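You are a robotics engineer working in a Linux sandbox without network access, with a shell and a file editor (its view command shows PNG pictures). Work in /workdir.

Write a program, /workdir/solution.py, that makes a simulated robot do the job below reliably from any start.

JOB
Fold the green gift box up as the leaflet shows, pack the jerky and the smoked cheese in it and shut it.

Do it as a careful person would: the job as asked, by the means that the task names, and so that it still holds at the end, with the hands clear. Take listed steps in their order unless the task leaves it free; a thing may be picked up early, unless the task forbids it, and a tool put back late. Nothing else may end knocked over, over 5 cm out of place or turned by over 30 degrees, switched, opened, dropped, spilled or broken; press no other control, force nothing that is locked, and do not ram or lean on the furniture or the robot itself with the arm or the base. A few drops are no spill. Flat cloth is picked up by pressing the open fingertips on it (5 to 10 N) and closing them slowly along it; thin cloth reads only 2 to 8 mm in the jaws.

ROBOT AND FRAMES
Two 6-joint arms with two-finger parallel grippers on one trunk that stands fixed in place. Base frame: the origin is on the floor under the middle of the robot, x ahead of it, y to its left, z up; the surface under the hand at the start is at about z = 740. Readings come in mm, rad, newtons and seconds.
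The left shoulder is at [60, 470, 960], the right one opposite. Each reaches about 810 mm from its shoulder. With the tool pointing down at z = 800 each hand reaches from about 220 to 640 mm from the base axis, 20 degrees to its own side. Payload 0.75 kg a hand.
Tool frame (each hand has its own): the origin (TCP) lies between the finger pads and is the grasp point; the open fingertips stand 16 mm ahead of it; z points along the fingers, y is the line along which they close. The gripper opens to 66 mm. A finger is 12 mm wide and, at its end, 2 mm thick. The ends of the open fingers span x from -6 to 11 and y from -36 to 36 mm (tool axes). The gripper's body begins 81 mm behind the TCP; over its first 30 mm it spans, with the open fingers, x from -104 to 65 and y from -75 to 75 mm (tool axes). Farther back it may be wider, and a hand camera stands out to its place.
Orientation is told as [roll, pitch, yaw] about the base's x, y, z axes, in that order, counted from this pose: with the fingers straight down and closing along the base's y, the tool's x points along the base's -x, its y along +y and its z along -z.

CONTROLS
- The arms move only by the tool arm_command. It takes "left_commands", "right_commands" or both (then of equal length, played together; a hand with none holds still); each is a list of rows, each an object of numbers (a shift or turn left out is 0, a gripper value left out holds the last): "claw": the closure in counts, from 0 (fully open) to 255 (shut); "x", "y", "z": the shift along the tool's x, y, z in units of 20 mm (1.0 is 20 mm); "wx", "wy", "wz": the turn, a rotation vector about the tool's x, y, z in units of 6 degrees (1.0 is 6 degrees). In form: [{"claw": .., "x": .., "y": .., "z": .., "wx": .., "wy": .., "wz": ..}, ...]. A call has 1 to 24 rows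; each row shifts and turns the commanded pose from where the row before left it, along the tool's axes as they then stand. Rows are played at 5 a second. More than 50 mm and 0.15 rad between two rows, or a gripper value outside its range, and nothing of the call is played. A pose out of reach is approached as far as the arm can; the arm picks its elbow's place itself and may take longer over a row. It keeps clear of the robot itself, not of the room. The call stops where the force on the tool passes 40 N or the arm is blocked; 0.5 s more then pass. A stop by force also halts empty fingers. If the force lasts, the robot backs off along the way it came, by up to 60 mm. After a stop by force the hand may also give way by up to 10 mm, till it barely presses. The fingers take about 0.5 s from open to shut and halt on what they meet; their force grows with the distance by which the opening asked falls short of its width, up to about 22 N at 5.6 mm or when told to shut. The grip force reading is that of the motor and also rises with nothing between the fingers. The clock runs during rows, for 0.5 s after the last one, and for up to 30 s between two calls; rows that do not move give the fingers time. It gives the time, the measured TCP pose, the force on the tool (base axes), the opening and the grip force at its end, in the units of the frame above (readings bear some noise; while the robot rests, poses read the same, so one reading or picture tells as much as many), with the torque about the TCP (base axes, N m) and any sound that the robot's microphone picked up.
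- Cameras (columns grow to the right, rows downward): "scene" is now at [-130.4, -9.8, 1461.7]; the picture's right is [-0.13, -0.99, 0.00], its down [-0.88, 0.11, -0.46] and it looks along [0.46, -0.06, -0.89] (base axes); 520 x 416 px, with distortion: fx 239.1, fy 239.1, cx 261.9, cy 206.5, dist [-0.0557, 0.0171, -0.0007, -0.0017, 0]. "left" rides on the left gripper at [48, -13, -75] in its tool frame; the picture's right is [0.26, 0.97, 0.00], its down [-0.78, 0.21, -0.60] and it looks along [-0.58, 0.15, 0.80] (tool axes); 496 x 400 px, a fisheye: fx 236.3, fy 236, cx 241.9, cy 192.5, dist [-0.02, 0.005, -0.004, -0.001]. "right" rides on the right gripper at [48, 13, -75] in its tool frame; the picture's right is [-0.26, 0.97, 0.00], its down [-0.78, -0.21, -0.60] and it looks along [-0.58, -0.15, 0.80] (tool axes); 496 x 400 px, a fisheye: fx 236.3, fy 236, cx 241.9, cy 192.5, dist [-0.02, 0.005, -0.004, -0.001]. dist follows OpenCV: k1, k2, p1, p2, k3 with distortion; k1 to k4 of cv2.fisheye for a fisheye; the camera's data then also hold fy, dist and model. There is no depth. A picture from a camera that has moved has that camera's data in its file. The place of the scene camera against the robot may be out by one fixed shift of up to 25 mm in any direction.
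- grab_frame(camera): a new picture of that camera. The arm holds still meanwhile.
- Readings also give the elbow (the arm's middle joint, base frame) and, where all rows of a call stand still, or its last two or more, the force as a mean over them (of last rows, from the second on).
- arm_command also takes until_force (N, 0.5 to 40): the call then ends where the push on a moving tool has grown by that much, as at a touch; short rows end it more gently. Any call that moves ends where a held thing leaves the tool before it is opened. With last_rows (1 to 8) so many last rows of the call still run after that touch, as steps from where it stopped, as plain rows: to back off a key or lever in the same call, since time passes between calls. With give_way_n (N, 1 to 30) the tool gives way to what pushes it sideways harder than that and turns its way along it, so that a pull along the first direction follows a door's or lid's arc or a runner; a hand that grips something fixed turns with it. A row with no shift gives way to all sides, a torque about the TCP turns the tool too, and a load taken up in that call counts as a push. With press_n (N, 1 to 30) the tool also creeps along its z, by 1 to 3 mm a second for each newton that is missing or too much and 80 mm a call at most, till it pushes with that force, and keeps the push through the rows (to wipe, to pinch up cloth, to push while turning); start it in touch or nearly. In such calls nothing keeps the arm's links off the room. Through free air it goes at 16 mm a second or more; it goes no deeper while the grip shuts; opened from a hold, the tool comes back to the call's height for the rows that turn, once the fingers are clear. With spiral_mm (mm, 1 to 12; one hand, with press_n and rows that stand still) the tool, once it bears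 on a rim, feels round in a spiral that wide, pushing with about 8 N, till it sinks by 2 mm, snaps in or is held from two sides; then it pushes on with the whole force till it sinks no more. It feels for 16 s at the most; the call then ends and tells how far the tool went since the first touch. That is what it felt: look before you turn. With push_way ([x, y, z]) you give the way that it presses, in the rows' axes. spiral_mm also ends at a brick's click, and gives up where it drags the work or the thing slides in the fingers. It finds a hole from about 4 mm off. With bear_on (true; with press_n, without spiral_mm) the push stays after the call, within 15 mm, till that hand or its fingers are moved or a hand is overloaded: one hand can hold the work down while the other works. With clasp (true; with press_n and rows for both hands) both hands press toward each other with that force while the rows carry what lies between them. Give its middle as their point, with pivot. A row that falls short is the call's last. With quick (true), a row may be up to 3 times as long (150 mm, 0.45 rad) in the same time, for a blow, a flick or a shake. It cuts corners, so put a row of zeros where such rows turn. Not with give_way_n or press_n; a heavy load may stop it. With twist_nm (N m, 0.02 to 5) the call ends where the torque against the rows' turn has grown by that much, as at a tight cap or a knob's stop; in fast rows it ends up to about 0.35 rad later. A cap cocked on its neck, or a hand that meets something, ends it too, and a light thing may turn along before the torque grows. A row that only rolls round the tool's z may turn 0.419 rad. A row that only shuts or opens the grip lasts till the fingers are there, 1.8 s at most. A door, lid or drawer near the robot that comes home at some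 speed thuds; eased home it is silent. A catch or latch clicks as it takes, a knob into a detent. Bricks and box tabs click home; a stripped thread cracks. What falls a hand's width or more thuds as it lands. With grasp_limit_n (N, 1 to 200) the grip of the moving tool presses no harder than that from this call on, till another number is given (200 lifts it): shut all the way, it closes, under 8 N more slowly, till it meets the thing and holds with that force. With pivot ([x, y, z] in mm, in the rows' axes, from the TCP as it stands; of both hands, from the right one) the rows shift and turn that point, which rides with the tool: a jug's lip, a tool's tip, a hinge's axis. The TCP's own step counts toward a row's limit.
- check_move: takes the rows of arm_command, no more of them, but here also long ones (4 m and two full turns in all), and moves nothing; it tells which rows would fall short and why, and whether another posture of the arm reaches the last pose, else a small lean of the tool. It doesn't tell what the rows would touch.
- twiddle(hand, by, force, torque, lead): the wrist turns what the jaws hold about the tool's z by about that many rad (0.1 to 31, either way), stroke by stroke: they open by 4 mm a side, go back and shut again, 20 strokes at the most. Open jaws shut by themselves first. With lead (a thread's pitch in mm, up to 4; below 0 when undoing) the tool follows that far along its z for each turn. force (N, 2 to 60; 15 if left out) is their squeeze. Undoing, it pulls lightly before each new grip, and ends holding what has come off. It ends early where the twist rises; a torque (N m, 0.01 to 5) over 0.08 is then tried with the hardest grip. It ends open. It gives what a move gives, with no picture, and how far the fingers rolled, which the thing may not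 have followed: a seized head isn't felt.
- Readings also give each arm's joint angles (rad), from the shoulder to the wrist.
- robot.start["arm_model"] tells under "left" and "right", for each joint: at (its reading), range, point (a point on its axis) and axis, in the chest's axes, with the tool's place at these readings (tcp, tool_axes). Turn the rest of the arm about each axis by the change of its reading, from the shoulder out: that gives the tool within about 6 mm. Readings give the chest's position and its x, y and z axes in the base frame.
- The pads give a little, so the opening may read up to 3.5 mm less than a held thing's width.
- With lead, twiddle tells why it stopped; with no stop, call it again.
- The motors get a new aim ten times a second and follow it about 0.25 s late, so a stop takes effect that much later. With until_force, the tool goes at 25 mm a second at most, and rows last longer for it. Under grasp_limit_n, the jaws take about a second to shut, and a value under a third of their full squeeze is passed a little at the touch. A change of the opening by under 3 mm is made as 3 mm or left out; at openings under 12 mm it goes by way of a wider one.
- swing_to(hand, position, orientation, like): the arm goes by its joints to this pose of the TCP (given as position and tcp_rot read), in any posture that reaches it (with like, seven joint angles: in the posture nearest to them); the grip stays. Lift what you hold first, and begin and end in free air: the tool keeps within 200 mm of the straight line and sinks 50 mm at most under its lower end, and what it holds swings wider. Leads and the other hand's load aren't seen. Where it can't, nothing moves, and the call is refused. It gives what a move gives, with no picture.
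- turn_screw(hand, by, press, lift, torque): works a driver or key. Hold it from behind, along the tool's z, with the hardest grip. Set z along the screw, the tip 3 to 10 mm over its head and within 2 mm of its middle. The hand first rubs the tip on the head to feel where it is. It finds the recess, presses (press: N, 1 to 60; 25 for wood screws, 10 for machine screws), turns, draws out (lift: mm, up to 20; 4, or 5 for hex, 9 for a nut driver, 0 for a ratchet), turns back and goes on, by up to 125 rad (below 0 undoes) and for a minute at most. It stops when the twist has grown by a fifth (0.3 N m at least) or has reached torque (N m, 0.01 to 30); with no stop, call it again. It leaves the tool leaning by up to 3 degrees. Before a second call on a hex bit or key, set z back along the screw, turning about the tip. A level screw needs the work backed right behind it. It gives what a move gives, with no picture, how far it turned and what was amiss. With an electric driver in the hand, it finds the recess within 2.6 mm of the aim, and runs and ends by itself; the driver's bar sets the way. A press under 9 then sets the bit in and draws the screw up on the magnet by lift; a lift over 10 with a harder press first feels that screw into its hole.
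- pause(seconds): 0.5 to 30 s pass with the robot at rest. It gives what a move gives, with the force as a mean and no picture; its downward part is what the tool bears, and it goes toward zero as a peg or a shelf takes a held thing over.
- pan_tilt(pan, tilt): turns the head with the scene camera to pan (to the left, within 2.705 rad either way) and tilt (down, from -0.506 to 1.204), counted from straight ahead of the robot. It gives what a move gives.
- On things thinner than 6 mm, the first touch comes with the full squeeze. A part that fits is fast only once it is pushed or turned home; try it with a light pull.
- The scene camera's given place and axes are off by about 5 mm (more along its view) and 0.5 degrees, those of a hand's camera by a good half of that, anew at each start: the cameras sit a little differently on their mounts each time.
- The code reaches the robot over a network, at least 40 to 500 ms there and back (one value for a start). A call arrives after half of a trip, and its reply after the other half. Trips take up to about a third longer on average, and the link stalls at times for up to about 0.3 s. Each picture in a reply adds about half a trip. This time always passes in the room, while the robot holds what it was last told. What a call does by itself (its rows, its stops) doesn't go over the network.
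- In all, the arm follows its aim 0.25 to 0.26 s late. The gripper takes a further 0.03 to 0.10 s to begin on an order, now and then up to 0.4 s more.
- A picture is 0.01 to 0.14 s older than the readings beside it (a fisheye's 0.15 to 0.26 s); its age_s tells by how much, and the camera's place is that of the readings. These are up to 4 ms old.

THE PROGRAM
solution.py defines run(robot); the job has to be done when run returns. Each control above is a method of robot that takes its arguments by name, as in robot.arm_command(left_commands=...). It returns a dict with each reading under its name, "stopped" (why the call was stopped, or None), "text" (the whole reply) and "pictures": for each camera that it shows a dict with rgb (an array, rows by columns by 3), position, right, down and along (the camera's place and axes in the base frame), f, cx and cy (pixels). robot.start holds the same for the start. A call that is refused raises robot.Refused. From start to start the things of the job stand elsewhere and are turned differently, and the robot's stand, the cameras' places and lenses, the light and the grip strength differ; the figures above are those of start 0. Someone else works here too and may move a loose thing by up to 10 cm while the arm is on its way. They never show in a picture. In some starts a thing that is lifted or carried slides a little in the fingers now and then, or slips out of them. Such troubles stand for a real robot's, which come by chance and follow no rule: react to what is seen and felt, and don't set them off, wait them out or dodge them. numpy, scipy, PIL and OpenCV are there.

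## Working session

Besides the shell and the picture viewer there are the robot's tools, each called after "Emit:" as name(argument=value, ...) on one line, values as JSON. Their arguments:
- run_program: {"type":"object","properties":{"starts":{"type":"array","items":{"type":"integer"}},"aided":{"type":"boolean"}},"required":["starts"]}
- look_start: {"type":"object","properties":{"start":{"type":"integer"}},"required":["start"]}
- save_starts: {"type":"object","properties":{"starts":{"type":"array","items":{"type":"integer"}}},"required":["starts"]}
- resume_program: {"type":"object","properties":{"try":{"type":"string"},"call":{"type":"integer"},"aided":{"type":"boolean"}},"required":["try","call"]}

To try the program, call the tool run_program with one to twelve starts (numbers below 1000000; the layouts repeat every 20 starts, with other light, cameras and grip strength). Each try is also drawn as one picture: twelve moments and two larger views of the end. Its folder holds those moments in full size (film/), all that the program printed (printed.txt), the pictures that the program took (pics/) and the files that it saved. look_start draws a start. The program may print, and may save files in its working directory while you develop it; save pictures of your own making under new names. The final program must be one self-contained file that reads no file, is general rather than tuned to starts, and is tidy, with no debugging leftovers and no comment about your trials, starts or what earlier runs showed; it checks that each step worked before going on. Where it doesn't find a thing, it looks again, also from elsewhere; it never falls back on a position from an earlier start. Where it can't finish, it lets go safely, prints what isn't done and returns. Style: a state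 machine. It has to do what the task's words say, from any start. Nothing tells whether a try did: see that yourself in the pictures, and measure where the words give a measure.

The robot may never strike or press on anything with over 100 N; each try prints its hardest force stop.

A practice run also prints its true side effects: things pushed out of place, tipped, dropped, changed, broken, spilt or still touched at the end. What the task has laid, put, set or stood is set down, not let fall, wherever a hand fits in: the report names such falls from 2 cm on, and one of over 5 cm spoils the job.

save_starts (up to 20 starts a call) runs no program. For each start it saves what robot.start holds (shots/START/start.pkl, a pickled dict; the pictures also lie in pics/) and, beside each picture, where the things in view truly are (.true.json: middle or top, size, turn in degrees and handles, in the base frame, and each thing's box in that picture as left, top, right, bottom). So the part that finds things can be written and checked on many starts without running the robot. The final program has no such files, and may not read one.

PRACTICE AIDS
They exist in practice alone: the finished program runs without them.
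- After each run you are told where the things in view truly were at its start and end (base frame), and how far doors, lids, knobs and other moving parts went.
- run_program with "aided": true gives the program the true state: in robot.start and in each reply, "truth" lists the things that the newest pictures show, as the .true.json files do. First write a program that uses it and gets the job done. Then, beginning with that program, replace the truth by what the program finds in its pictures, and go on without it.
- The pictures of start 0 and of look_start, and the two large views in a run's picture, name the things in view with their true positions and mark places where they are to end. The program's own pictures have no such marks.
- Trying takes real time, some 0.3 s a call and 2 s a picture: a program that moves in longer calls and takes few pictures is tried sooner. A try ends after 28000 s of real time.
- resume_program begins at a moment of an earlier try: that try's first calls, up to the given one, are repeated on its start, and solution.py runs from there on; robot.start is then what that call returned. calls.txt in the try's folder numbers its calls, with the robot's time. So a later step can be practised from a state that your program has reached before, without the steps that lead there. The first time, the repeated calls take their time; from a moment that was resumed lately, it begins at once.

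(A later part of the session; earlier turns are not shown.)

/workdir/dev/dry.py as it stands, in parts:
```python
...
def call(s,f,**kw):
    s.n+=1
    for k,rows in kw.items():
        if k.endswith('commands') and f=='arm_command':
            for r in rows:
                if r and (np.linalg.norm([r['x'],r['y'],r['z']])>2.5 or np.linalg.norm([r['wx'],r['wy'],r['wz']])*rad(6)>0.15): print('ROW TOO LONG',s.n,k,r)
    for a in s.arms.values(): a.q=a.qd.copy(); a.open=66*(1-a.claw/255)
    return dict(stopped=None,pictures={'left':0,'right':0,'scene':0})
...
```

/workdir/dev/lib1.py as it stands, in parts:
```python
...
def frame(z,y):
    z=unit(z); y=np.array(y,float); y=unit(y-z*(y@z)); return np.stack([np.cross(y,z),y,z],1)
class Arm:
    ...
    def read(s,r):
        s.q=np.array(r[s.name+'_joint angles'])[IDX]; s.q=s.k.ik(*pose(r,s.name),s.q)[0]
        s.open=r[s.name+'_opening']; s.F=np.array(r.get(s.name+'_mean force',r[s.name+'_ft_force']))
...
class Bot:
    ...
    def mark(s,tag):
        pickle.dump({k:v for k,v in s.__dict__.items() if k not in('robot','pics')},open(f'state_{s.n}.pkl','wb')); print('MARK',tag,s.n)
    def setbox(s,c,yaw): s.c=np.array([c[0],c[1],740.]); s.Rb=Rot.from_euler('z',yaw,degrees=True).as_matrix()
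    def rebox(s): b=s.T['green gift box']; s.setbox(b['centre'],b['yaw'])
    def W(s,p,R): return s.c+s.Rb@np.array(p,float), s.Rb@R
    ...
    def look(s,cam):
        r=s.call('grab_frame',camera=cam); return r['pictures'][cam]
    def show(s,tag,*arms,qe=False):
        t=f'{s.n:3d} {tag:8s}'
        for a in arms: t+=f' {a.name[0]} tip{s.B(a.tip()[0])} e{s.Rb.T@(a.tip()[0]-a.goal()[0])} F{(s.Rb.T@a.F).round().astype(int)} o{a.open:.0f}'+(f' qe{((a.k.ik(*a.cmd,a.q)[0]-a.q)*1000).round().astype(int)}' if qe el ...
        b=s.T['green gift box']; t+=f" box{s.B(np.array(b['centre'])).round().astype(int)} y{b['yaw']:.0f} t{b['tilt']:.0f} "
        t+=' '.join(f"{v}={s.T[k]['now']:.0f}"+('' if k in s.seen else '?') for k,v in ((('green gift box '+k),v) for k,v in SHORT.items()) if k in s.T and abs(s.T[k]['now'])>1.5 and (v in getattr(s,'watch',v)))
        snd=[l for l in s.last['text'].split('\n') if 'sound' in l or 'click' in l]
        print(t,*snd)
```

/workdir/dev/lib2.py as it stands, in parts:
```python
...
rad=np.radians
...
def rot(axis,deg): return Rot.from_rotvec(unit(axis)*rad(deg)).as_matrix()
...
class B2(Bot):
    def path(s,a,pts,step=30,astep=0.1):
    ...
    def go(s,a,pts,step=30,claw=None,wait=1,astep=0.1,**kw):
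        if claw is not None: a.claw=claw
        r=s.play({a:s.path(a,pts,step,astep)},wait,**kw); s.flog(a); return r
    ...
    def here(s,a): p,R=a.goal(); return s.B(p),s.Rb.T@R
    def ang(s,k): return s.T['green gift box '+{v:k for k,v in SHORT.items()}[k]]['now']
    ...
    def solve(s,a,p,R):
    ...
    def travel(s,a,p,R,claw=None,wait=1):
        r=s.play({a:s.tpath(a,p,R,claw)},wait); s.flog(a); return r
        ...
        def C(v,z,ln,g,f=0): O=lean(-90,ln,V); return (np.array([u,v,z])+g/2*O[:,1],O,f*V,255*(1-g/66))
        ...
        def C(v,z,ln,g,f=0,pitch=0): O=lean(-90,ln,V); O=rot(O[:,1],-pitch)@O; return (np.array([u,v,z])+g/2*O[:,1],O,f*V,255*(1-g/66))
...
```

```bash
cd /workdir; cat dev/dry.py; cat dev/clear.py; cat dev/cam.py; cat dev/an4.py; cat dev/cal0.py; cat dev/mont.py; tail -30 runs/044_start0/printed.txt
```

```text
import sys,importlib.util; sys.path.insert(0,'/workdir/dev')
import lib2,lib1
from lib2 import *
os.makedirs('/tmp/dry',exist_ok=True); os.chdir('/tmp/dry')
class Fake:
    Refused=RuntimeError
    def __init__(s):
        s.start={'clock':1}
        if len(sys.argv)>1:
            s.start=pickle.load(open('/workdir/runs/004_start0/log.pkl','rb'))[0][3]; s.start['truth']=[{'name':'green gift box','centre':[338,16,741],'yaw':1}]
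def call(s,f,**kw):
    s.n+=1
    for k,rows in kw.items():
        if k.endswith('commands') and f=='arm_command':
            for r in rows:
                if r and (np.linalg.norm([r['x'],r['y'],r['z']])>2.5 or np.linalg.norm([r['wx'],r['wy'],r['wz']])*rad(6)>0.15): print('ROW TOO LONG',s.n,k,r)
    for a in s.arms.values(): a.q=a.qd.copy(); a.open=66*(1-a.claw/255)
    return dict(stopped=None,pictures={'left':0,'right':0,'scene':0})
Bot.call=call; Bot.rebox=lambda s:None; Bot.mark=lambda s,t:print('MARK',t,s.n); Bot.show=lambda s,*a,**k:None; B2.flog=lambda s,a:None
sp=importlib.util.spec_from_file_location('sol','/workdir/solution.py'); m=importlib.util.module_from_spec(sp); sp.loader.exec_module(m); m.run(Fake())
import numpy as np
def hand_pts(op):
    P=[(x,y,z) for x in np.linspace(-104,65,8) for y in np.linspace(-75,75,7) for z in (-97,-127,-160) if not(x<-60 and abs(y)>51)]
    for s in(1,-1):
        for z,t,x0,x1 in((0,2,-5,6),(-20,11,-7,12),(-45,23,-10,25),(-71,35,-15,45),(-97,35,-15,50)):
            P+=[(x,s*(op/2+y),z) for x in(x0,x1) for y in(0,t)]
    return np.array(P,float)
def dist(Q,p,R,op):
    q=(Q-p)@R
    def box(lo,hi): return np.linalg.norm(np.maximum(np.maximum(np.array(lo)-q,q-np.array(hi)),0),axis=1).min()
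    return min(box([-60,-75,-170],[65,75,-97]),box([-104,-51,-170],[65,51,-97]),box([-15,-op/2-35,-97],[48,op/2+35,-60]),box([-9,-op/2-20,-60],[25,op/2+20,-25]),box([-6,-op/2-6,-25],[10,op/2+6,0]))
def clear(A,B):
    PA=hand_pts(A[2])@A[1].T+A[0]; PB=hand_pts(B[2])@B[1].T+B[0]
    return min(dist(PA,*B),dist(PB,*A)),PA,PB
import numpy as np, cv2
def project(pic, P):
    P=np.asarray(P,float); sh=P.shape[:-1]
    d=P.reshape(-1,3)-np.array(pic['position'])
    x,y,z=d@np.array(pic['right']),d@np.array(pic['down']),d@np.array(pic['along'])
    k=pic['dist']
    if pic['model']=='fisheye':
        r=np.hypot(x,y)+1e-9; t=np.arctan2(r,z); t2=t*t
        s=t*(1+t2*(k[0]+t2*(k[1]+t2*(k[2]+t2*k[3]))))/r
        a,b=x*s,y*s
        a=np.where(t<1.4,a,1e3)
    else:
        zz=np.maximum(z,1e-3); a,b=x/zz,y/zz; r2=a*a+b*b
        s=1+r2*(k[0]+r2*(k[1]+r2*k[4]))
        a,b=a*s+2*k[2]*a*b+k[3]*(r2+2*a*a), b*s+k[2]*(r2+2*b*b)+2*k[3]*a*b
    return np.stack([pic['f']*a+pic['cx'],pic['fy']*b+pic['cy']],-1).reshape(sh+(2,))
def top(pic,x0=50,x1=850,y0=-700,y1=700,res=3,z=741):
    X,Y=np.meshgrid(np.arange(x1,x0,-res),np.arange(y1,y0,-res),indexing='ij')
    uv=project(pic,np.stack([X,Y,np.full(X.shape,z)],-1)).astype(np.float32)
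    return cv2.remap(pic['rgb'],uv[...,0],uv[...,1],cv2.INTER_LINEAR)
import sys; sys.path.insert(0,'/workdir/dev')
from lib0 import *
from cam import *
from scipy.ndimage import map_coordinates, gaussian_filter
np.set_printoptions(precision=1,suppress=True,linewidth=200)
HALF=[(0,-191.5),(30,-191.5),(30,-194),(62,-194),(62,-191.5),(81.5,-191.5),(84,-137),None,(90,-137),(128,-137),(138,-119),(138,-78),(139.7,-78),(139.7,78),(138,78),(138,119),(128,137),(90,137),None,(90,142),(103,151),(115,168),(126.5,190),(126.5,265),(84,280),None,(76.5,289),(65,331),(0,331)]
def samples():
    P=[];N=[]
    for sg in (1,-1):
        for a,b in zip(HALF[:-1],HALF[1:]):
            if a is None or b is None: continue
            a=np.array(a,float);b=np.array(b,float);L=np.linalg.norm(b-a)
            if L<8: continue
            n=np.array([(b-a)[1],-(b-a)[0]])/L
            for t in np.arange(3,L-2,4): P.append((a+(b-a)*t/L)*[sg,1]);N.append(n*[sg,1])
    return np.array(P),np.array(N)
P2,N2=samples()
def moved(pic,x):
    q=dict(pic);Q=Rot.from_rotvec(x[3:]).as_matrix()
    q['position']=np.array(pic['position'])+x[:3]
    for k in('right','down','along'): q[k]=Q@np.array(pic[k])
    return q
def fit(pic,c,yaw):
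    Rb=Rot.from_euler('z',yaw).as_matrix()
    rgb=gaussian_filter(pic['rgb'].astype(float),(0.7,0.7,0)); 
    g=(rgb[...,1]-rgb[...,0]); lum=rgb.max(-1)
    x=np.zeros(6); N=np.c_[N2,0*N2[:,0]]@Rb.T
    for it,rad in enumerate([30,25,20,14,10,7,5,4,3,3]):
        q=moved(pic,x)
        P=np.c_[P2,0*P2[:,0]]@Rb.T+[c[0],c[1],740]
        P[:,2]+=np.where(((q['position']-P)*N).sum(1)>0,0,2.9)
        uv=project(q,P); t=project(q,P+np.cross([0,0,1],N))-uv; n=np.c_[t[:,1],-t[:,0]]; n/=np.linalg.norm(n,axis=1)[:,None]+1e-9
        n*=np.sign(((project(q,P+N)-uv)*n).sum(1))[:,None]
        s=np.arange(-rad-3,rad+3.1,0.5); S=uv[:,None]+n[:,None]*s[None,:,None]
        G=map_coordinates(g,[S[...,1],S[...,0]],order=1,cval=0); Lm=map_coordinates(lum,[S[...,1],S[...,0]],order=1,cval=0)
        D=(G[:,4:-8]-G[:,8:-4])*((G[:,:-12]>12)&(G[:,12:]<-12)&(Lm[:,12:]>80))
        D*=np.exp(-0.5*(s[6:-6]/rad)**2)[None]**0.3
        j=D.argmax(1);ok=D.max(1)>10
        w=np.maximum(D-0.6*D.max(1)[:,None],0)*(np.abs(np.arange(D.shape[1])[None]-j[:,None])<5); d=(w*s[6:-6]).sum(1)/(w.sum(1)+1e-9)
        J=np.stack([((project(moved(pic,x+e),P)-uv)*n).sum(1)/e.sum() for e in np.diag([.1]*3+[1e-3]*3)],1)
        dx=np.zeros(6); Pr=np.diag([1/15.**2]*3+[1/0.08**2]*3)*(10 if it<3 else 1)
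        for k in range(6):
            w=ok/(1+((d-J@dx)/(rad/5))**2)
            dx=np.linalg.solve((J.T*w)@J+Pr,(J.T*w)@d-Pr@x)
        x+=dx
    res=(d-J@dx)[ok]
    return x,ok.sum(),np.median(np.abs(res)),np.linalg.inv((J.T*w)@J+Pr)
if __name__=='__main__':
    log=pickle.load(open('runs/004_start0/log.pkl','rb'))
    yaw=np.radians(1.15);c=np.array([337.8,15.6,742.9])
    out=[];stack=[];s=3.0
    U,V=np.meshgrid(np.arange(160,-160,-1/s),np.arange(350,-215,-1/s),indexing='ij')
    P=np.stack([c[0]+U*np.cos(yaw)-V*np.sin(yaw),c[1]+U*np.sin(yaw)+V*np.cos(yaw),0*U+c[2]],-1)
    acc=np.zeros(U.shape+(3,));W=np.zeros(U.shape)
    for k,h,cc,r in log[1:]:
        if k=='pause': last=r
        if k!='pic' or h=='scene': continue
        pic=r['pictures'][h]; r=last; x,n,m,C=fit(pic,c,yaw); q=moved(pic,x)
        p,R=pose(r,h); Q=Rot.from_rotvec(x[3:]).as_matrix()
        dt=q['position']+Q@(p-pic['position'])-p
        if len(out)%2==0: print(h[0],n,round(m,2),'dtcp',dt,'rot base',np.degrees(x[3:]),'rot tool',np.degrees(R.T@x[3:]),'sd',np.sqrt(np.diag(C))[:3])
        out.append((h,r,x,C,n,m))
        uv=project(q,P).astype(np.float32); im=cv2.remap(pic['rgb'],uv[...,0],uv[...,1],cv2.INTER_CUBIC).astype(float)
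        ok=cv2.erode((cv2.morphologyEx((pic['rgb'][...,1]>70).astype(np.uint8),cv2.MORPH_CLOSE,np.ones((5,5)))),np.ones((7,7)))
        d=q['position']-P; dist=np.linalg.norm(d,axis=-1)
        w=cv2.remap(ok,uv[...,0],uv[...,1],cv2.INTER_NEAREST)*(d[...,2]/dist)**6/dist**4*1e8*(m<0.4)*(n>80)
        acc+=im*w[...,None];W+=w
    pickle.dump(out,open('fit004.pkl','wb'))
    im=(acc/(W[...,None]+1e-12)).clip(0,255).astype(np.uint8)[:,:,::-1].copy()
    cv2.imwrite('mosaic.png',im)
    for sg in(1,-1):
        for a in HALF:
            if a: cv2.circle(im,(int(round((350-a[1])*s)),int(round((160-sg*a[0])*s))),2,(0,0,255),-1)
    cv2.imwrite('v.png',im)
import sys,glob; sys.path.insert(0,'/workdir/dev')
from lib0 import *
np.set_printoptions(precision=3,suppress=True,linewidth=200)
out=pickle.load(open('fit004.pkl','rb'))
log=pickle.load(open('runs/004_start0/log.pkl','rb'))
l5=pickle.load(open('runs/005_start0/log.pkl','rb'))
K={h:Kin(log[0][3]['arm_model'][h]) for h in('left','right')}
pics=[r['pictures'][h] for k,h,c,r in log[1:] if k=='pic' and h!='scene']
def sk(a): return np.array([[0,-a[2],a[1]],[a[2],0,-a[0]],[-a[1],a[0],0]])
cal={}
for hand in K:
    A=[];b=[]
    S=np.r_[[.04]*6,[3]*3,[.006]*3,[3]*3]
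    for (h,r,x,C,n,m),pic in zip(out,pics):
        if h!=hand: continue
        q=np.array(r[h+'_joint angles'])[IDX];p,R,J,P=K[h].fk(q,True)
        T=np.eye(6);T[:3,3:]=-sk(np.array(pic['position'])-p)
        a=np.hstack([T@J,np.kron(np.eye(2),R),T[:,:3]]); L=np.linalg.cholesky(np.linalg.inv(C+np.diag([.7**2]*3+[.002**2]*3))).T
        A.append(L@a);b.append(L@x)
    r=[r for k,C,r in l5 if k=='press'][5]
    q=np.array(r[hand+'_joint angles'])[IDX];p,R,J,P=K[hand].fk(q,True)
    A.append(np.r_[J[2],np.zeros(6),0,0,1][None]/0.4);b.append([(758.9-p[2])/0.4])
    A=np.vstack(A)*S;b=np.hstack(b)
    th=np.linalg.solve(A.T@A+np.eye(A.shape[1]),A.T@b)
    print(hand,th*S,np.sqrt(np.mean((A@th-b)**2)),(A@th-b)[-1]); cal[hand]=th*S
pickle.dump(cal,open('dev/cal0.pkl','wb'))
import sys,glob,cv2,numpy as np,os
run=sys.argv[1] if len(sys.argv)>1 and sys.argv[1]!='-' else sorted(glob.glob('runs/*'))[-1]
if not os.path.isdir(run): run=glob.glob(f'runs/{run}_*')[0]
sel=sys.argv[2] if len(sys.argv)>2 else ':'
cols=int(sys.argv[3]) if len(sys.argv)>3 else 3
sc=float(sys.argv[4]) if len(sys.argv)>4 else 1
F=[f for f in sorted(glob.glob(run+'/pics/*.png')) if not os.path.basename(f).startswith('000')]
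F=eval('F['+sel+']') if ':' in sel else [F[int(i)] for i in sel.split(',')]
ims=[]
for f in F:
    im=cv2.imread(f)
    if 'scene' in f:
        import json; sys.path.insert(0,'/workdir/dev'); from cam import project
        j=json.load(open(f[:-3]+'json')); u,v=project(j,[350,50,790.]); u=int(np.clip(u-124,0,520-248)); v=int(np.clip(v-110,0,216))
        im=cv2.resize(im[v:v+200,u:u+248],(496,400),interpolation=cv2.INTER_CUBIC)
    else: im=im[::-1,::-1]
    im=(255*(im/255.)**0.75).astype(np.uint8)
    im=cv2.resize(im,None,fx=sc,fy=sc,interpolation=cv2.INTER_CUBIC if sc>=1 else cv2.INTER_AREA)
    cv2.putText(im,os.path.basename(f)[:-4],(5,20),0,.6,(0,0,255),2); ims.append(im)
while len(ims)%cols: ims.append(ims[0]*0)
cv2.imwrite('v.png',np.vstack([np.hstack(ims[i:i+cols]) for i in range(0,len(ims),cols)]))
161 land     r tip[ 63.  -69.6  51.6] e[-1.  -1.1 -2.6] F[ -8 -11   5] o43 box[1 0 1] y0 t0 Ls=84 Rs=86 LFe=89 RFe=89 F=86 T=7 I=84
162 over     r tip[ 62.1 -69.5  31.5] e[-1.9  5.3  9.3] F[ -9 -14  13] o22 box[1 0 1] y0 t0 Ls=86 Rs=86 LFe=90 RFe=90 F=90 T=30 I=120
MARK curled 162
163 squeeze  r tip[ 61.8 -72.9  28.8] e[-2.2  5.4  8.8] F[ -8 -12  11] o15 box[1 0 1] y0 t0 Ls=87 Rs=87 LFe=90 RFe=90 F=90 T=40 I=124
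167 carried  r tip[ 63.9 -74.2  25.8] e[-0.1  4.1  5.8] F[ 7 13  2] o8 box[3 1 2] y0 t1 Ls=88 Rs=88 LFe=90 RFe=90 F=90 T=60 I=120
169 clamp    r tip[ 64.5 -79.5  19.8] e[ 0.5 -1.2 -2.2] F[-4 -5  2] o10 box[ 2 -4  2] y0 t0 Ls=88 Rs=88 LFe=90 RFe=90 F=90 T=56 I=121
171 above    l tip[-71.6 -76.5  68.3] e[ 0.4 -1.  -1.7] F[-5 13  2] o0 r tip[ 63.4 -74.8  19.7] e[ 1.4 -0.5 -2.3] F[1 1 2] o8 box[1 1 2] y0 t0 Ls=88 Rs=88 LFe=90 RFe=90 F=90 T=60 I=120
MARK above 171
172 touch    l tip[-71.5 -76.6  59.9] e[ 0.5 -1.1 -0.1] F[-2  4  6] o0 r tip[ 63.5 -74.8  19.7] e[ 1.5 -0.5 -2.3] F[2 1 2] o8 box[1 1 2] y0 t0 Ls=88 Rs=88 LFe=90 RFe=90 F=90 T=60 I=120
173 press    l tip[-71.4 -77.1  59.8] e[ 0.6 -1.6  0.8] F[ 0 -1 16] o0 r tip[ 63.6 -75.   19.6] e[ 1.6 -0.7 -2.4] F[1 1 2] o8 box[1 1 2] y0 t1 Ls=88 Rs=88 LFe=90 RFe=90 F=90 T=61 I=119
174 press    l tip[-71.5 -77.1  59.8] e[ 0.5 -1.6  1.8] F[ 0 -1 22] o0 r tip[ 63.6 -75.8  19.5] e[ 1.6 -1.5 -2.5] F[-6 -6  1] o8 box[1 0 2] y0 t0 Ls=88 Rs=88 LFe=90 RFe=90 F=90 T=61 I=118
175 press    l tip[-71.5 -77.2  59.5] e[ 0.5 -1.7  2.5] F[-2  5 27] o0 r tip[ 63.6 -76.2  19.4] e[ 1.6 -1.9 -2.6] F[-11 -13   0] o8 box[1 0 2] y0 t0 Ls=88 Rs=88 LFe=90 RFe=90 F=90 T=62 I=117
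176 press    l tip[-71.5 -76.6  59. ] e[ 0.5 -1.1  3. ] F[-2  5 30] o0 r tip[ 63.6 -76.3  19.4] e[ 1.6 -2.  -2.6] F[-10 -11   1] o9 box[1 0 2] y0 t0 Ls=88 Rs=88 LFe=90 RFe=90 F=90 T=70 I=111
177 press    l tip[-71.5 -76.6  57.8] e[ 0.5 -1.1  1.8] F[ 1 -3 37] o0 r tip[ 63.7 -76.6  19.3] e[ 1.7 -2.3 -2.7] F[ -9 -10   1] o9 box[1 0 2] y0 t0 Ls=89 Rs=89 LFe=90 RFe=90 F=90 T=81 I=99 heard: click, click
MARK pressed 177
178 loose    l tip[-71.4 -76.2  56.9] e[ 0.6 -0.7  0.9] F[ 1 -2 35] o0 r tip[ 63.3 -78.4  19.8] e[-0.7 -0.1 -2.2] F[13 16 -4] o24 box[1 0 2] y0 t0 Ls=89 Rs=89 LFe=90 RFe=90 F=90 T=89 I=92
180 off      l tip[-71.2 -76.4  81.3] e[ 0.8 -0.9 -4.7] F[ 0  0 -4] o0 r tip[ 63.5 -78.7  20.2] e[-0.5 -0.4 -1.8] F[12 14 -4] o24 box[1 0 2] y0 t0 Ls=89 Rs=89 LFe=90 RFe=90 F=90 T=88 I=91
MARK open 181
```

```bash
cd /workdir; cat runs/031_start0/solution.py; cat runs/032_start0/solution.py; cat runs/037_start0/solution.py; cat runs/043_start0/solution.py; ls runs/044_start0 runs/044_start0/pics | head -50; python3 -c "
import json
for t in json.load(open('shots/0/pics/000_scene.true.json')): print(t)
" | cut -c1-420
```

```text
import sys; sys.path.insert(0,'/workdir/dev')
from lib2 import *
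def run(robot):
    b=B2(robot,pickle.load(open('/workdir/dev/cal0.pkl','rb'))); L,R=b.L,b.R
    b.home(L); b.home(R); Y=170
    b.drag([335,Y],0); b.rebox(); b.mark('dragged')
    H=np.array([0,-141.3,0]); b.travel(R,[0,-400,130],lean(-90,15,V),255)
    b.travel(L,H+[0,-26,90],frame(-Z,V),0)
    b.stroke(L,H,-V,50.2,-1,0,30,P=18,d=8); b.rebox(); b.stroke(L,H,-V,50.2,-1,7,42,P=18,d=8); b.lift(L,80); b.rebox(); b.mark('strip')
    Hd=lean(-105,40,V)
    for su in (1,-1):
        o=su*U; H=o*86.5+50*V; sg=1
        b.travel(L,H+25*o+90*Z,frame(-Z,sg*o),0)
        b.travel(R,[0,-65,70],Hd); b.press(R,[0,-65,3],Hd,20); b.show('hold',R); b.rebox()
        b.stroke(L,H,o,53.2,sg,0,24,P=18); b.stroke(L,H,o,53.2,sg,11,36,P=18); b.mark('strokes')
        b.sweep(L,H,o,53.2,sg,25); b.lift(R,60); b.rebox(); b.mark('side')
        b.travel(R,[0,-165,70],Hd); b.carry(L,[su*87,30,28],frame(-Z,su*U),[383 if su>0 else 345,Y],0); b.rebox(); b.mark('carried')
import sys; sys.path.insert(0,'/workdir/dev')
from lib2 import *
def run(robot):
    b=B2(robot,pickle.load(open('/workdir/dev/cal0.pkl','rb'))); L,R=b.L,b.R
    for su in (1,-1):
        Hd=lean(-85,29,rot(Z,-su*42)@U); b.travel(R,[-su*65,-178,50],Hd); b.press(R,[-su*65,-178,3],Hd,18); b.show('hold',R)
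        for sv in (-1,1): b.rebox(); b.ear(L,su,sv)
        b.lift(R,50); b.mark('ears')
    b.travel(L,[0,60,170],frame([0,-.2,-1],U),0); b.look('left'); b.mark('seen')
import sys; sys.path.insert(0,'/workdir/dev')
from lib2 import *
def run(robot):
    b=B2(robot,pickle.load(open('/workdir/dev/cal0.pkl','rb'))); L,R=b.L,b.R; b.watch='Ls Rs LFe RFe F T I'.split(); b.rebox()
    b.travel(R,[0,-300,90],lean(-90,44,V))
    Hd=lean(90,33,V); Hf=lean(90,42,U); b.travel(L,[12,22,90],Hd,255); b.press(L,[12,22,3],Hd,14)
    p,O=b.here(L); b.go(L,[(p,O,-14*Z-5*V),(p-55*V,O,-14*Z-6*V),(p-55*V,O,-24*Z)],step=12); b.setbox(b.c-55*V,0); b.rebox(); b.show('slid',L); b.mark('slid')
    b.ramp(R,0); b.rebox()
    b.lift(L,62); b.travel(L,[0,-70,62],Hf); b.go(L,[([0,-94,22],Hf)]); b.press(L,[0,-96,3],Hf,22); b.show('holdF',L); b.rebox(); b.mark('holdF')
    b.plough(R,0); b.rebox()
    b.lift(L,15); b.go(L,[([0,-60,62],Hf)],wait=0); b.travel(L,[12,22,65],Hd); b.press(L,[12,22,3],Hd,22); b.show('hold',L); b.rebox(); b.mark('ploughed')
    b.curl(R,0)
    def W(z,g,f=0,v=-78.3): C=b.C(0,v-g/2,z,0,g,-f*Z,6); return C
    b.go(R,[W(20,0)],wait=4,grasp_limit_n=200); b.show('squeeze',R); b.mark('squeezed')
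    b.go(R,[W(20,0,15)],wait=4); b.show('push',R)
    b.go(R,[W(20,0),W(20,40)],wait=2); b.show('open',R); b.lift(R,70); b.look('right'); b.mark('rolled')
import sys; sys.path.insert(0,'/workdir/dev')
from lib2 import *
def run(robot):
    b=B2(robot,pickle.load(open('/workdir/dev/cal0.pkl','rb'))); L,R=b.L,b.R; b.watch='Ls Rs LFe RFe F T I'.split(); b.rebox()
    b.hook(R,0); b.rebox(); b.mark('hooked')
    b.curl(R,0); b.mark('curled')
    def W(z,g,f=0,v=-78.3): C=b.C(0,v-g/2,z,0,g,-f*Z,6); return C
    b.go(R,[W(16,0,4)],wait=4,grasp_limit_n=200); b.show('squeeze',R); b.mark('squeezed')
    b.go(R,[W(14,0,15)],wait=4); b.show('push',R)
    b.go(R,[W(10,0,25)],wait=6); b.show('push',R)
    b.go(R,[W(14,0),W(14,40)],wait=2); b.show('open',R); b.look('right'); b.mark('rolled')
runs/044_start0:
calls.txt
film
film.png
flog.txt
pics
printed.txt
solution.py
state_162.pkl
state_171.pkl
state_177.pkl
state_181.pkl

runs/044_start0/pics:
223_left.json
223_left.png
time_s
things
```

```bash
cd /workdir; python3 -c "
import json
j=json.load(open('shots/0/pics/000_scene.true.json'))
for t in j['things']: print(t)
" | cut -c1-520; ls start0 start0/pics; ls *.png
```

```text
{'name': 'green gift box', 'centre': [338.0, 16.0, 741.0], 'size': [173.0, 163.0, 3.0], 'yaw': 1.0, 'tilt': 0, 'foot_top_z': [740.0, 743.0], 'box': [214, 161, 264, 208]}
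{'name': 'jerky', 'centre': [381.0, -315.0, 750.0], 'size': [112.0, 50.0, 20.0], 'yaw': 174.0, 'tilt': 0, 'foot_top_z': [740.0, 760.0], 'box': [316, 151, 336, 177]}
{'name': 'green gift box inside', 'top': [338.0, 17.0, 743.0], 'size': [146.0, 126.0], 'yaw': 1.0}
{'name': 'smoked cheese', 'centre': [466.0, -228.0, 751.0], 'size': [100.0, 44.0, 22.0], 'yaw': 161.0, 'tilt': 0, 'foot_top_z': [740.0, 762.0], 'box': [290, 136, 306, 160]}
{'name': 'green gift box left side', 'centre': [224.0, 14.0, 741.0], 'moves': 'turns', 'axis': [-0.02, 1.0, 0.0], 'pivot': [251.0, 14.0, 741.0], 'now': -0.0, 'shut_open': [90.0, 0.0], 'box': [218, 202, 264, 214]}
{'name': 'green gift box back wall', 'centre': [336.0, 124.0, 741.0], 'moves': 'turns', 'axis': [1.0, 0.02, 0.0], 'pivot': [336.0, 97.0, 741.0], 'now': -0.0, 'shut_open': [90.0, 0.0], 'box': [200, 166, 217, 210]}
{'name': 'green gift box left back ear', 'centre': [223.0, 122.0, 741.0], 'handles': [[233.0, 144.0, 741.0]], 'moves': 'turns', 'axis': [1.0, 0.02, 0.0], 'pivot': [223.0, 92.0, 741.0], 'now': 0.0, 'shut_open': [90.0, 0.0], 'box': [200, 208, 218, 217]}
{'name': 'green gift box front wall', 'centre': [339.0, -93.0, 741.0], 'moves': 'turns', 'axis': [-1.0, -0.02, 0.0], 'pivot': [339.0, -66.0, 741.0], 'now': -0.0, 'shut_open': [90.0, 0.0], 'box': [258, 160, 280, 202]}
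{'name': 'green gift box left front ear', 'centre': [226.0, -93.0, 741.0], 'handles': [[237.0, -116.0, 741.0]], 'moves': 'turns', 'axis': [-1.0, -0.02, 0.0], 'pivot': [225.0, -64.0, 741.0], 'now': -0.0, 'shut_open': [90.0, 0.0], 'box': [264, 201, 282, 209]}
{'name': 'condenser', 'centre': [408.0, -513.0, 748.0], 'size': [16.0, 24.0, 17.0], 'yaw': -90.0, 'tilt': 0, 'foot_top_z': [740.0, 757.0], 'box': [369, 150, 376, 158]}
{'name': 'green gift box wall top', 'centre': [340.0, -122.0, 741.0], 'moves': 'turns', 'axis': [-1.0, -0.02, 0.0], 'pivot': [340.0, -119.0, 741.0], 'now': -0.0, 'shut_open': [90.0, 0.0], 'box': [272, 161, 282, 200]}
{'name': 'breaker points', 'centre': [333.0, -513.0, 748.0], 'size': [14.0, 28.0, 17.0], 'yaw': -90.0, 'tilt': 0, 'foot_top_z': [740.0, 757.0], 'box': [376, 164, 384, 174]}
{'name': 'green gift box right side', 'centre': [451.0, 17.0, 741.0], 'moves': 'turns', 'axis': [0.02, -1.0, 0.0], 'pivot': [424.0, 17.0, 741.0], 'now': -0.0, 'shut_open': [90.0, 0.0], 'box': [214, 151, 257, 166]}
{'name': 'green gift box inner wall', 'centre': [340.0, -152.0, 741.0], 'handles': [[340.0, -170.0, 741.0]], 'moves': 'turns', 'axis': [-1.0, -0.02, 0.0], 'pivot': [340.0, -126.0, 741.0], 'now': -0.0, 'shut_open': [90.0, 0.0], 'box': [274, 160, 296, 199]}
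{'name': 'green gift box right back ear', 'centre': [449.0, 125.0, 741.0], 'handles': [[444.0, 148.0, 741.0]], 'moves': 'turns', 'axis': [1.0, 0.02, 0.0], 'pivot': [450.0, 96.0, 741.0], 'now': 0.0, 'shut_open': [90.0, 0.0], 'box': [198, 156, 215, 168]}
{'name': 'green gift box right front ear', 'centre': [452.0, -90.0, 741.0], 'handles': [[448.0, -113.0, 741.0]], 'moves': 'turns', 'axis': [-1.0, -0.02, 0.0], 'pivot': [453.0, -61.0, 741.0], 'now': -0.0, 'shut_open': [90.0, 0.0], 'box': [255, 150, 272, 161]}
start0:
pics

start0/pics:
000_left.json
000_left.png
000_right.json
000_right.png
000_scene.json
000_scene.png
m_left.png
m_scene_a.png
m_scene_b.png
mosaic.png
v.png
```

View /workdir/runs/044_start0/film.png

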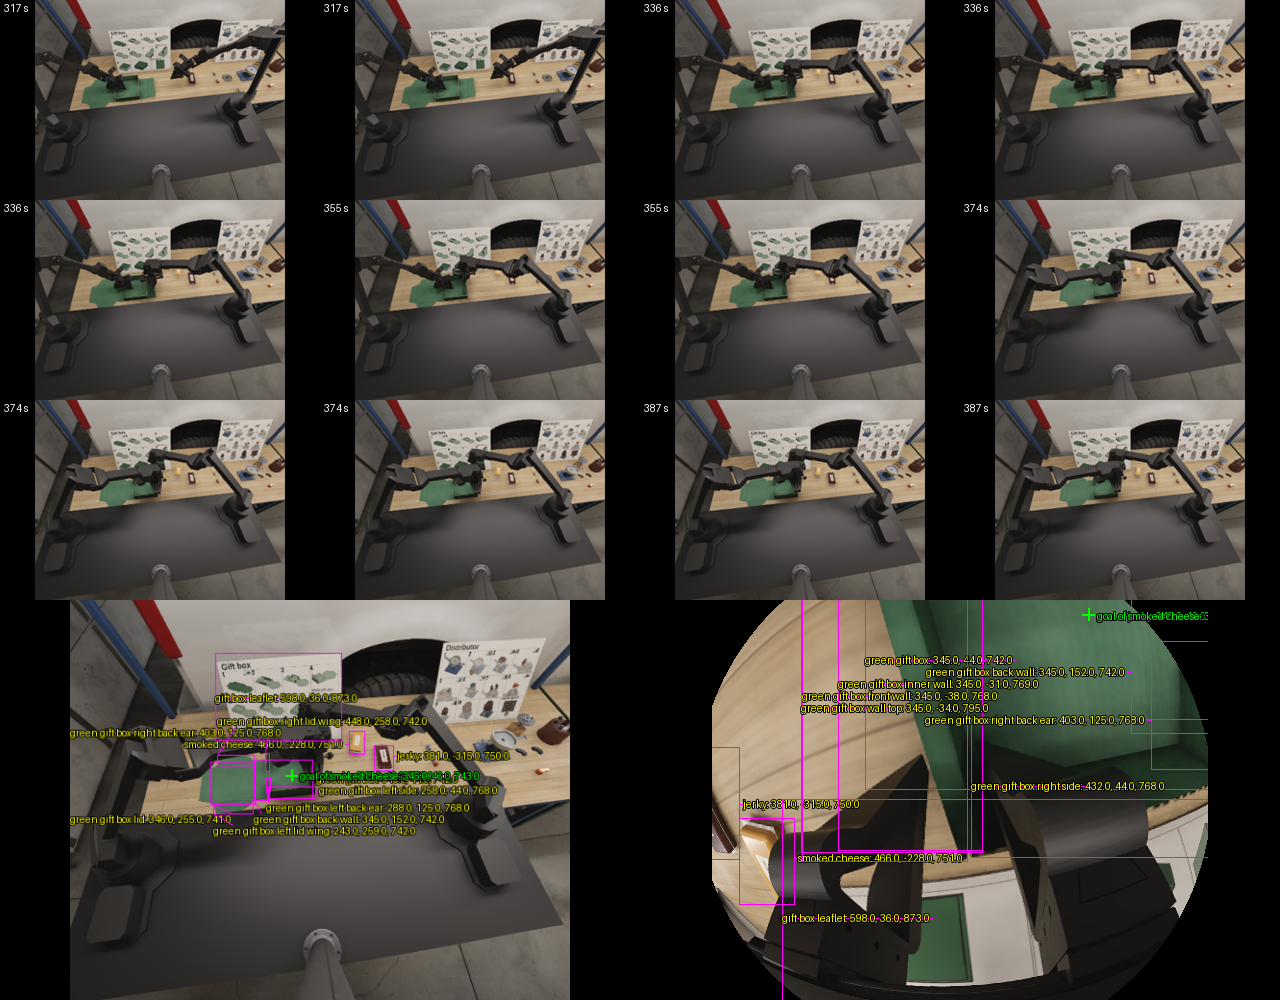

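```bash
cd /workdir; echo "044_start0 181" > dev/resume.txt
cat > /tmp/t1.py <<'E'
import sys; sys.path.insert(0,'/workdir/dev')
from lib2 import *
class F: start={'clock':1}
b=B2(F(),None); L=b.L; b.setbox([345,44],0)
def best(p,O):
    p,O=b.W(p,O); q,e=b.solve(L,p,O); return q,e
for D in (35,50,65):
  e=np.cos(rad(D))*V+np.sin(rad(D))*Z; n=np.cross(U,e); H0=81.7*V+1.5*Z+(245-81.7)*e
  for su in(-1,1):
    for sx in(1,-1):
        out=[]
        for a in (-30,0,30,60,90,130):
            d=np.cos(rad(a))*su*U+np.sin(rad(a))*n
            q,er=best(H0+su*81.6*U+35*d,frame(-e,np.cross(-e,sx*d))); out.append(f'{np.degrees(q[5]):5.0f}{"!" if er>1 else " "}')
        print(D,su,sx,*out,np.degrees(q))
E
python3 /tmp/t1.py
```

```text
35 -1 1  -109    -74    -37     -2     31     71  [ 13.5   8.1 145.2  80.5  54.4  70.9]
35 -1 -1  -109    -74    143    173!  -149   -109  [  13.5    8.1  145.2   80.4   54.4 -109. ]
35 1 1   163    137    109     79     48      4  [  9.4  21.8 120.   69.7  59.1   3.9]
35 1 -1   -17    -43    -71   -101   -132   -176  [   9.4   21.8  120.    69.7   59.  -176.1]
50 -1 1   -64    -27      9     43     73    110  [ 29.3  -2.  137.   57.9  41.4 110.1]
50 -1 -1   116    153   -171   -137   -107    -70  [ 29.3  -2.  137.   57.8  41.4 -69.8]
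50 1 1  -172    162    134    106     76     33  [ 20.6  14.7 113.6  50.   50.6  33. ]
50 1 -1     8    -18    -46    -74   -104   -147  [  20.6   14.7  113.5   49.9   50.5 -147. ]
65 -1 1   -10     25     58     89    117    153  [ 43.7   0.  122.9  24.9  43.3 152.7]
65 -1 -1   170   -155   -121    -91    -63    -27  [ 43.7   0.  122.9  24.8  43.4 -27.2]
65 1 1  -143   -171    162    134    105     65  [ 32.3  15.8 101.1  24.7  53.2  64.6]
65 1 -1    36      9    -18    -46    -75   -115  [  32.3   15.8  101.1   24.6   53.2 -115.3]
```

```bash
cd /workdir; cat > dev/lib3.py <<'E'
from lib2 import *
def dirv(a): return np.cos(rad(a))*V+np.sin(rad(a))*Z
def claw(g): return 255*(1-np.clip(g,0,66)/66)
class B3(B2):
    def lid(s,B,Ld,along): return 81.7*V+1.5*Z+53*dirv(B)+(along-134.7)*dirv(B+Ld)
    def wall(s,u,z,g,f=0,pt=6,tilt=0):
        p,O,F,c=s.C(u,-78.3-g/2,z,0,g,-f*Z,pt); Q=rot(U,tilt); h=np.array([0,-83.1,0])
        return (h+Q@(p-h),Q@O,F,c)
    def back(s,u=10):
        L,R=s.L,s.R; W=s.wall
        O=lambda el: frame(-dirv(el),np.cross(U,dirv(el)))
        s.go(L,[(s.here(L)[0]+[0,20,60],s.here(L)[1])],wait=0)
        s.travel(L,[0,375,125],O(25),0,wait=0)
        s.go(R,[W(64,20,24,0,-8),W(u,18,24)]); s.go(R,[W(u,18,0)],wait=3,grasp_limit_n=200); s.show('clamp',R)
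        s.go(R,[W(u,18,0,5,tilt=15)],astep=.06,wait=2); s.show('tilt',R); s.look('left')
        s.go(L,[([0,345,100],O(25)),([0,285,85],O(25))]); s.show('mouth',L)
        s.go(R,[W(u,18,0,5),W(u,16,0,14)],astep=.06); s.show('untilt',R)
        def P(B,Ld,el,along=285):
            return (s.lid(B,Ld,along)+(33-1.5)*np.cross(U,dirv(el)),O(el))
        for K in ([(12,6,35),(25,14,50),(40,18,62)],[(58,18,76),(72,18,88)],[(86,18,98)]):
            s.go(L,[P(*k) for k in K],step=25); s.show('raise',L,R)
        s.call('pause',seconds=2); s.look('left')
        s.go(L,[P(65,10,75),P(45,4,55),P(36,0,42)],step=25); s.show('lower',L)
        p,Q=s.here(L); s.go(L,[(p+70*dirv(45),Q)]); s.show('off',L)
    def wing(s,su,top=130,r=35):
        L=s.L; B,Ld=s.ang('B'),s.ang('Lid'); e=dirv(B+Ld); n=np.cross(U,e); w=su*U
        H=s.lid(B,Ld,245)+81.6*w; d=lambda a: np.cos(rad(a))*w+np.sin(rad(a))*n
        P=lambda a,out=0: (H+r*d(a)+out*e,frame(-e,np.cross(-e,d(a))))
        s.travel(L,*P(0,100),claw(40)); s.go(L,[P(0)]); s.show('wing',L)
        s.go(L,[(*P(0),None,255)],wait=3,grasp_limit_n=200); s.show('pinch',L)
        s.go(L,[P(a) for a in np.linspace(0,top,int(top/8)+2)[1:]],astep=.142,wait=3); s.show('turn',L,s.R)
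        s.go(L,[P(a) for a in np.linspace(top,72,8)[1:]],astep=.142,wait=0)
        s.go(L,[(*P(72),None,claw(24)),P(72),P(72,55)]); s.show('open',L)
    def squeeze(s,su,a0=70,top=155,r=32,psi=28,hold=3):
        L=s.L; B,Ld=s.ang('B'),s.ang('Lid'); e=dirv(B+Ld); n=np.cross(U,e); w=su*U
        H=s.lid(B,Ld,235)+81.6*w
        def P(a,g=None,out=0):
            h=rad(180-a)/2; c=np.sin(h)*w+np.cos(h)*n; i=np.sin(h)*n-np.cos(h)*w
            z=np.sin(rad(psi))*i-np.cos(rad(psi))*e; O=frame(z,c)
            if O[:,0]@i<0: O=frame(z,-c)
            if g is None: g=2*r*np.sin(h)+3*np.cos(h)
            return (H+(r*np.cos(h)-1.5*np.sin(h)-out)*i-5*O[:,0],O,None,claw(g))
        p,O=s.here(L); s.go(L,[(p+45*w+20*e,O)],wait=0)
        s.travel(L,P(a0,66,45)[0]+30*e,P(a0)[1],0,wait=0); s.go(L,[P(a0,66,40)]); s.look('left')
        s.go(L,[P(a0,66)],step=12); s.show('around',L)
        for A in ((a0+10,a0+20,100),(108,116,124),np.linspace(132,top,4)):
            s.go(L,[P(a) for a in A]); s.show('squeeze',L,s.R)
        s.call('pause',seconds=hold); s.look('left'); s.show('held',L)
        s.go(L,[P(a) for a in (135,115,95)]+[P(88,66),P(88,66,45)]); s.show('off',L)
        p,O=s.here(L); s.go(L,[(p+90*e,O)],wait=0)
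E
cat > solution.py <<'E'
import sys; sys.path.insert(0,'/workdir/dev')
from lib3 import *
def run(robot):
    b=B3(robot,pickle.load(open('/workdir/dev/cal0.pkl','rb'))); L,R=b.L,b.R; b.watch='B Lid Lw Rw Fl'.split(); b.rebox()
    b.back(); b.rebox(); b.mark('back')
    if not isinstance(getattr(robot,'start').get('text'),str):
        b.ang=lambda k:{'B':45,'Lid':2}[k]
    b.wing(-1); b.rebox(); b.mark('turned'); b.squeeze(-1); b.rebox(); b.mark('wing')
    b.wing(1); b.rebox(); b.mark('turned'); b.squeeze(1); b.rebox(); b.mark('wing')
E
python3 dev/dry.py
```

```text
CLEAR call 183 hands 0 table 98Traceback (most recent call last):
  File "/workdir/dev/dry.py", line 20, in <module>
    sp=importlib.util.spec_from_file_location('sol','/workdir/solution.py'); m=importlib.util.module_from_spec(sp); sp.loader.exec_module(m); m.run(Fake())
                                                                                                                                              ~~~~~^^^^^^^^
  File "/workdir/solution.py", line 5, in run
    b.back(); b.rebox(); b.mark('back')
    ~~~~~~^^
  File "/workdir/dev/lib3.py", line 21, in back
    s.go(L,[P(*k) for k in K],step=25); s.show('raise',L,R)
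    ~~~~^^^^^^^^^^^^^^^^^^^^^^^^^^^^^^
  File "/workdir/dev/lib2.py", line 20, in go
    r=s.play({a:s.path(a,pts,step,astep)},wait,**kw); s.flog(a); return r
  File "/workdir/dev/lib1.py", line 75, in play
    for a in use: rows[a.name+'_commands'].append(a.row(*paths[a][j]) if a in paths and j<len(paths[a]) else a.row_q())
                                                  ~~~~~^^^^^^^^^^^^^^
  File "/workdir/dev/lib1.py", line 24, in row
    if e>8: raise RuntimeError(f'UNREACH {s.name} {p} {e}')
            ^^^^^^^^^^^^^^^^^^^^^^^^^^^^^^^^^^^^^^^^^^^^^^^
RuntimeError: UNREACH left [344.  234.2 904.8] 9.360805038516121
```

```bash
cd /workdir; python3 - <<'E'
s=open('dev/lib3.py').read()
s=s.replace("O=lambda el: frame(-dirv(el),np.cross(U,dirv(el)))","O=lambda el: frame(-dirv(el),-np.cross(U,dirv(el)))")
s=s.replace("s.go(L,[(s.here(L)[0]+[0,20,60],s.here(L)[1])],wait=0)","s.go(L,[(s.here(L)[0]+[0,20,40],s.here(L)[1]),([-40,80,140],s.here(L)[1])],wait=0)")
open('dev/lib3.py','w').write(s)
s=open('dev/dry.py').read()
s=s.replace("Bot.show=lambda s,*a,**k:None","Bot.show=lambda s,t,*a,**k:(print(s.n,t,*[(x.name[0],np.degrees(x.qd).round().astype(int)) for x in a[:1]]) if os.environ.get('Q') else None)")
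open('dev/dry.py','w').write(s)
E
Q=1 python3 dev/dry.py
```

```text
186 clamp ('r', array([59, 45, 76, -8, 55, 60]))
187 tilt ('r', array([55, 38, 92,  5, 34, 48]))
189 mouth ('l', array([ -9,  28, 133,  69,  71, -71]))
190 untilt ('r', array([59, 46, 76, -8, 55, 60]))
191 raise ('l', array([ 29,   1, 119,  30,  51,   7]))
192 raise ('l', array([52, 21, 81, -1, 77, 49]))
CLEAR call 193 hands 5 table 99
193 raise ('l', array([58, 36, 57, -7, 94, 55]))
CLEAR call 196 hands 10 table 99
196 lower ('l', array([  9,   6, 132,  61,  56, -38]))
197 off ('l', array([  0,  -2, 129,  51,  68, -33]))
MARK back 197
199 wing ('l', array([ 28,  -7, 153,  73,  40, -39]))
200 pinch ('l', array([ 28,  -7, 153,  73,  40, -39]))
201 turn ('l', array([ 26,  -1, 140,  64,  43, 101]))
203 open ('l', array([ 22, -17, 144,  54,  51,  54]))
MARK turned 203Traceback (most recent call last):
  File "/workdir/dev/dry.py", line 20, in <module>
    sp=importlib.util.spec_from_file_location('sol','/workdir/solution.py'); m=importlib.util.module_from_spec(sp); sp.loader.exec_module(m); m.run(Fake())
                                                                                                                                              ~~~~~^^^^^^^^
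  File "/workdir/solution.py", line 8, in run
    b.wing(-1); b.rebox(); b.mark('turned'); b.squeeze(-1); b.rebox(); b.mark('wing')
                                             ~~~~~~~~~^^^^
  File "/workdir/dev/lib3.py", line 44, in squeeze
    s.travel(L,P(a0,66,45)[0]+30*e,P(a0)[1],0,wait=0); s.go(L,[P(a0,66,40)]); s.look('left')
    ~~~~~~~~^^^^^^^^^^^^^^^^^^^^^^^^^^^^^^^^^^^^^^^^^
  File "/workdir/dev/lib2.py", line 108, in travel
    r=s.play({a:s.tpath(a,p,R,claw)},wait); s.flog(a); return r
  File "/workdir/dev/lib1.py", line 75, in play
    for a in use: rows[a.name+'_commands'].append(a.row(*paths[a][j]) if a in paths and j<len(paths[a]) else a.row_q())
                                                  ~~~~~^^^^^^^^^^^^^^
  File "/workdir/dev/lib1.py", line 24, in row
    if e>8: raise RuntimeError(f'UNREACH {s.name} {p} {e}')
            ^^^^^^^^^^^^^^^^^^^^^^^^^^^^^^^^^^^^^^^^^^^^^^^
RuntimeError: UNREACH left [237.5 269.  868.6] 31.89948105533211
```

```bash
cd /workdir; cat > /tmp/t1.py <<'E'
import sys; sys.path.insert(0,'/workdir/dev')
from lib3 import *
class F: start={'clock':1}
b=B3(F(),None); L=b.L; b.setbox([345,44],0)
def best(p,O):
    p,O=b.W(p,O); q,e=b.solve(L,p,O); return q,e
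r=32
for D in (42,52):
  e=dirv(D); n=np.cross(U,e)
  for su in(-1,1):
    w=su*U; H=b.lid(D,0,235)+81.6*w
    for sx,psi in((1,0),(1,15),(-1,25)):
        out=[]
        for a,o in ((70,35),(70,0),(110,0),(155,0)):
            h=rad(180-a)/2; c=np.sin(h)*w+np.cos(h)*n; i=np.sin(h)*n-np.cos(h)*w
            z=np.sin(rad(psi))*i-np.cos(rad(psi))*e; O=frame(z,c)
            if O[:,0]@i*sx>0: O=frame(z,-c)
            q,er=best(H+(r*np.cos(h)-o)*i,O); out.append(f'{np.degrees(q).round().astype(int)}{"!" if er>1 else " "}')
        print(D,su,sx,psi,*out)
E
python3 /tmp/t1.py
```

```text
42 -1 1 0 [  19    5  151   83   46 -115]  [  22    3  145   77   46 -104]  [ 21   5 143  76  46 -83]  [ 19   7 142  76  47 -62] 
42 -1 1 15 [ 14  14 158 -74 -58  35]  [ 18   9 154 -76 -54  46]  [ 21   6 154 -72 -48  67]  [ 23   4 153 109  41 -89] 
42 -1 -1 25 [  12   25  161  -65  -72 -161]  [  17   17  158  -63  -67 -150]  [  23   11  159  -52  -58 -132]  [  29    5  159  -43  -44 -110] 
42 1 1 0 [  10   26  112   62   55 -163]  [  14   21  116   63   54 -160]  [  14   20  118   64   53 -177]! [ 14  19 121  65  52 153] 
42 1 1 15 [   6   35  105   65   71 -169]  [   9   30  109   67   70 -167]  [ 11  29 108  61  70 173]! [ 12  28 108  55  69 160] 
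42 1 -1 25 [ 5 42 99 66 82  9]  [  8  37 104  68  80  10]  [  9  36 101  60  81  -2]  [ 11  35  99  52  81 -18] 
52 -1 1 0 [ 30  -3 146  63  37 -83]  [ 32  -2 139  58  38 -74]  [ 31   0 137  57  39 -54]  [ 29   1 136  57  40 -34] 
52 -1 1 15 [ 26  -1 156 -80 -40  58]  [ 29  -2 149 -85 -37  68]  [ 32  -3 148  96  31 -90]  [ 34  -4 147  90  24 -60] 
52 -1 -1 25 [  24    5  161  -61  -51 -144]  [  28    2  155  -63  -46 -136]  [  35   -2  155  -51  -34 -120]  [  40   -5  153  -43  -20 -102] 
52 1 1 0 [  17   22  108   48   51 -144]  [  21   18  111   47   50 -140]  [  22   16  113   48   49 -161]  [ 21  15 116  50  48 173]!
52 1 1 15 [  12   29  103   56   66 -155]  [  15   25  107   58   64 -152]  [  17   25  105   52   66 -167]  [ 18  24 104  46  67 173]!
52 1 -1 25 [ 9 35 99 60 76 21]  [ 13  31 103  62  73  23]  [15 31 99 54 77 11]  [17 31 96 45 78 -3] 
```

```bash
cd /workdir; python3 - <<'E'
s=open('dev/lib3.py').read()
s=s.replace("def squeeze(s,su,a0=70,top=155,r=32,psi=28,hold=3):\n        L=s.L;","def squeeze(s,su,a0=70,top=155,r=32,hold=3):\n        psi=27 if su>0 else 7; L=s.L;")
s=s.replace("if O[:,0]@i<0: O=frame(z,-c)","if O[:,0]@i*su<0: O=frame(z,-c)")
s=s.replace("-out)*i-5*O[:,0],O","-out)*i-5*su*O[:,0],O")
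s=s.replace("[(58,18,76),(72,18,88)],[(86,18,98)]","[(58,18,70),(72,18,76)],[(86,18,80)]").replace("P(65,10,75)","P(65,10,68)")
s=s.replace("s.travel(L,P(a0,66,45)[0]+30*e,P(a0)[1],0,wait=0); s.go(L,[P(a0,66,40)]); s.look('left')","s.travel(L,P(a0,66,20)[0]+80*e,P(a0)[1],0); s.look('left'); s.go(L,[P(a0,66,25)],wait=0)")
s=s.replace("p,O=s.here(L); s.go(L,[(p+45*w+20*e,O)],wait=0)","p,O=s.here(L); s.go(L,[(p+45*e,O)],wait=0)")
s=s.replace("P(88,66),P(88,66,45)]","P(88,66),P(88,66,25)]").replace("s.go(L,[(p+90*e,O)],wait=0)","s.go(L,[(p+110*e,O)],wait=0)")
s=s.replace("+80*e,P(a0)[1]","+105*e,P(a0)[1]")
open('dev/lib3.py','w').write(s)
E
Q=1 python3 dev/dry.py
```

```text
186 clamp ('r', array([59, 45, 76, -8, 55, 60]))
187 tilt ('r', array([55, 38, 92,  5, 34, 48]))
189 mouth ('l', array([ -9,  28, 133,  69,  71, -71]))
190 untilt ('r', array([59, 46, 76, -8, 55, 60]))
191 raise ('l', array([ 29,   1, 119,  30,  51,   7]))
192 raise ('l', array([48, 14, 91,  8, 66, 42]))
193 raise ('l', array([54, 24, 76,  4, 72, 49]))
196 lower ('l', array([  9,   6, 132,  61,  56, -38]))
197 off ('l', array([  0,  -2, 129,  51,  68, -33]))
MARK back 197
199 wing ('l', array([ 28,  -7, 153,  73,  40, -39]))
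200 pinch ('l', array([ 28,  -7, 153,  73,  40, -39]))
201 turn ('l', array([ 26,  -1, 140,  64,  43, 101]))
203 open ('l', array([ 22, -17, 144,  54,  51,  54]))
MARK turned 203
208 around ('l', array([  25,    1,  149,   86,   42, -108]))
209 squeeze ('l', array([ 26,   0, 148,  85,  40, -91]))
210 squeeze ('l', array([ 26,   0, 147,  84,  38, -78]))
211 squeeze ('l', array([ 26,   1, 146,  82,  37, -61]))
213 held ('l', array([ 26,   1, 146,  82,  37, -61]))
214 off ('l', array([  24,    1,  153,   90,   41, -106]))
MARK wing 215
218 wing ('l', array([ 13,  25, 104,  52,  56, 156]))
219 pinch ('l', array([ 13,  25, 104,  52,  56, 156]))
220 turn ('l', array([ 18,  15, 116,  55,  51,  26]))
222 open ('l', array([ 12,  14, 107,  48,  61,  90]))
MARK turned 222
227 around ('l', array([  9,  36, 103,  66,  79,  15]))
228 squeeze ('l', array([11, 36, 99, 59, 81,  7]))
229 squeeze ('l', array([12, 35, 97, 54, 81, -1]))
230 squeeze ('l', array([ 14,  35,  95,  48,  82, -10]))
232 held ('l', array([ 14,  35,  95,  48,  82, -10]))
233 off ('l', array([ 8, 40, 96, 60, 81, 10]))
MARK wing 234
```

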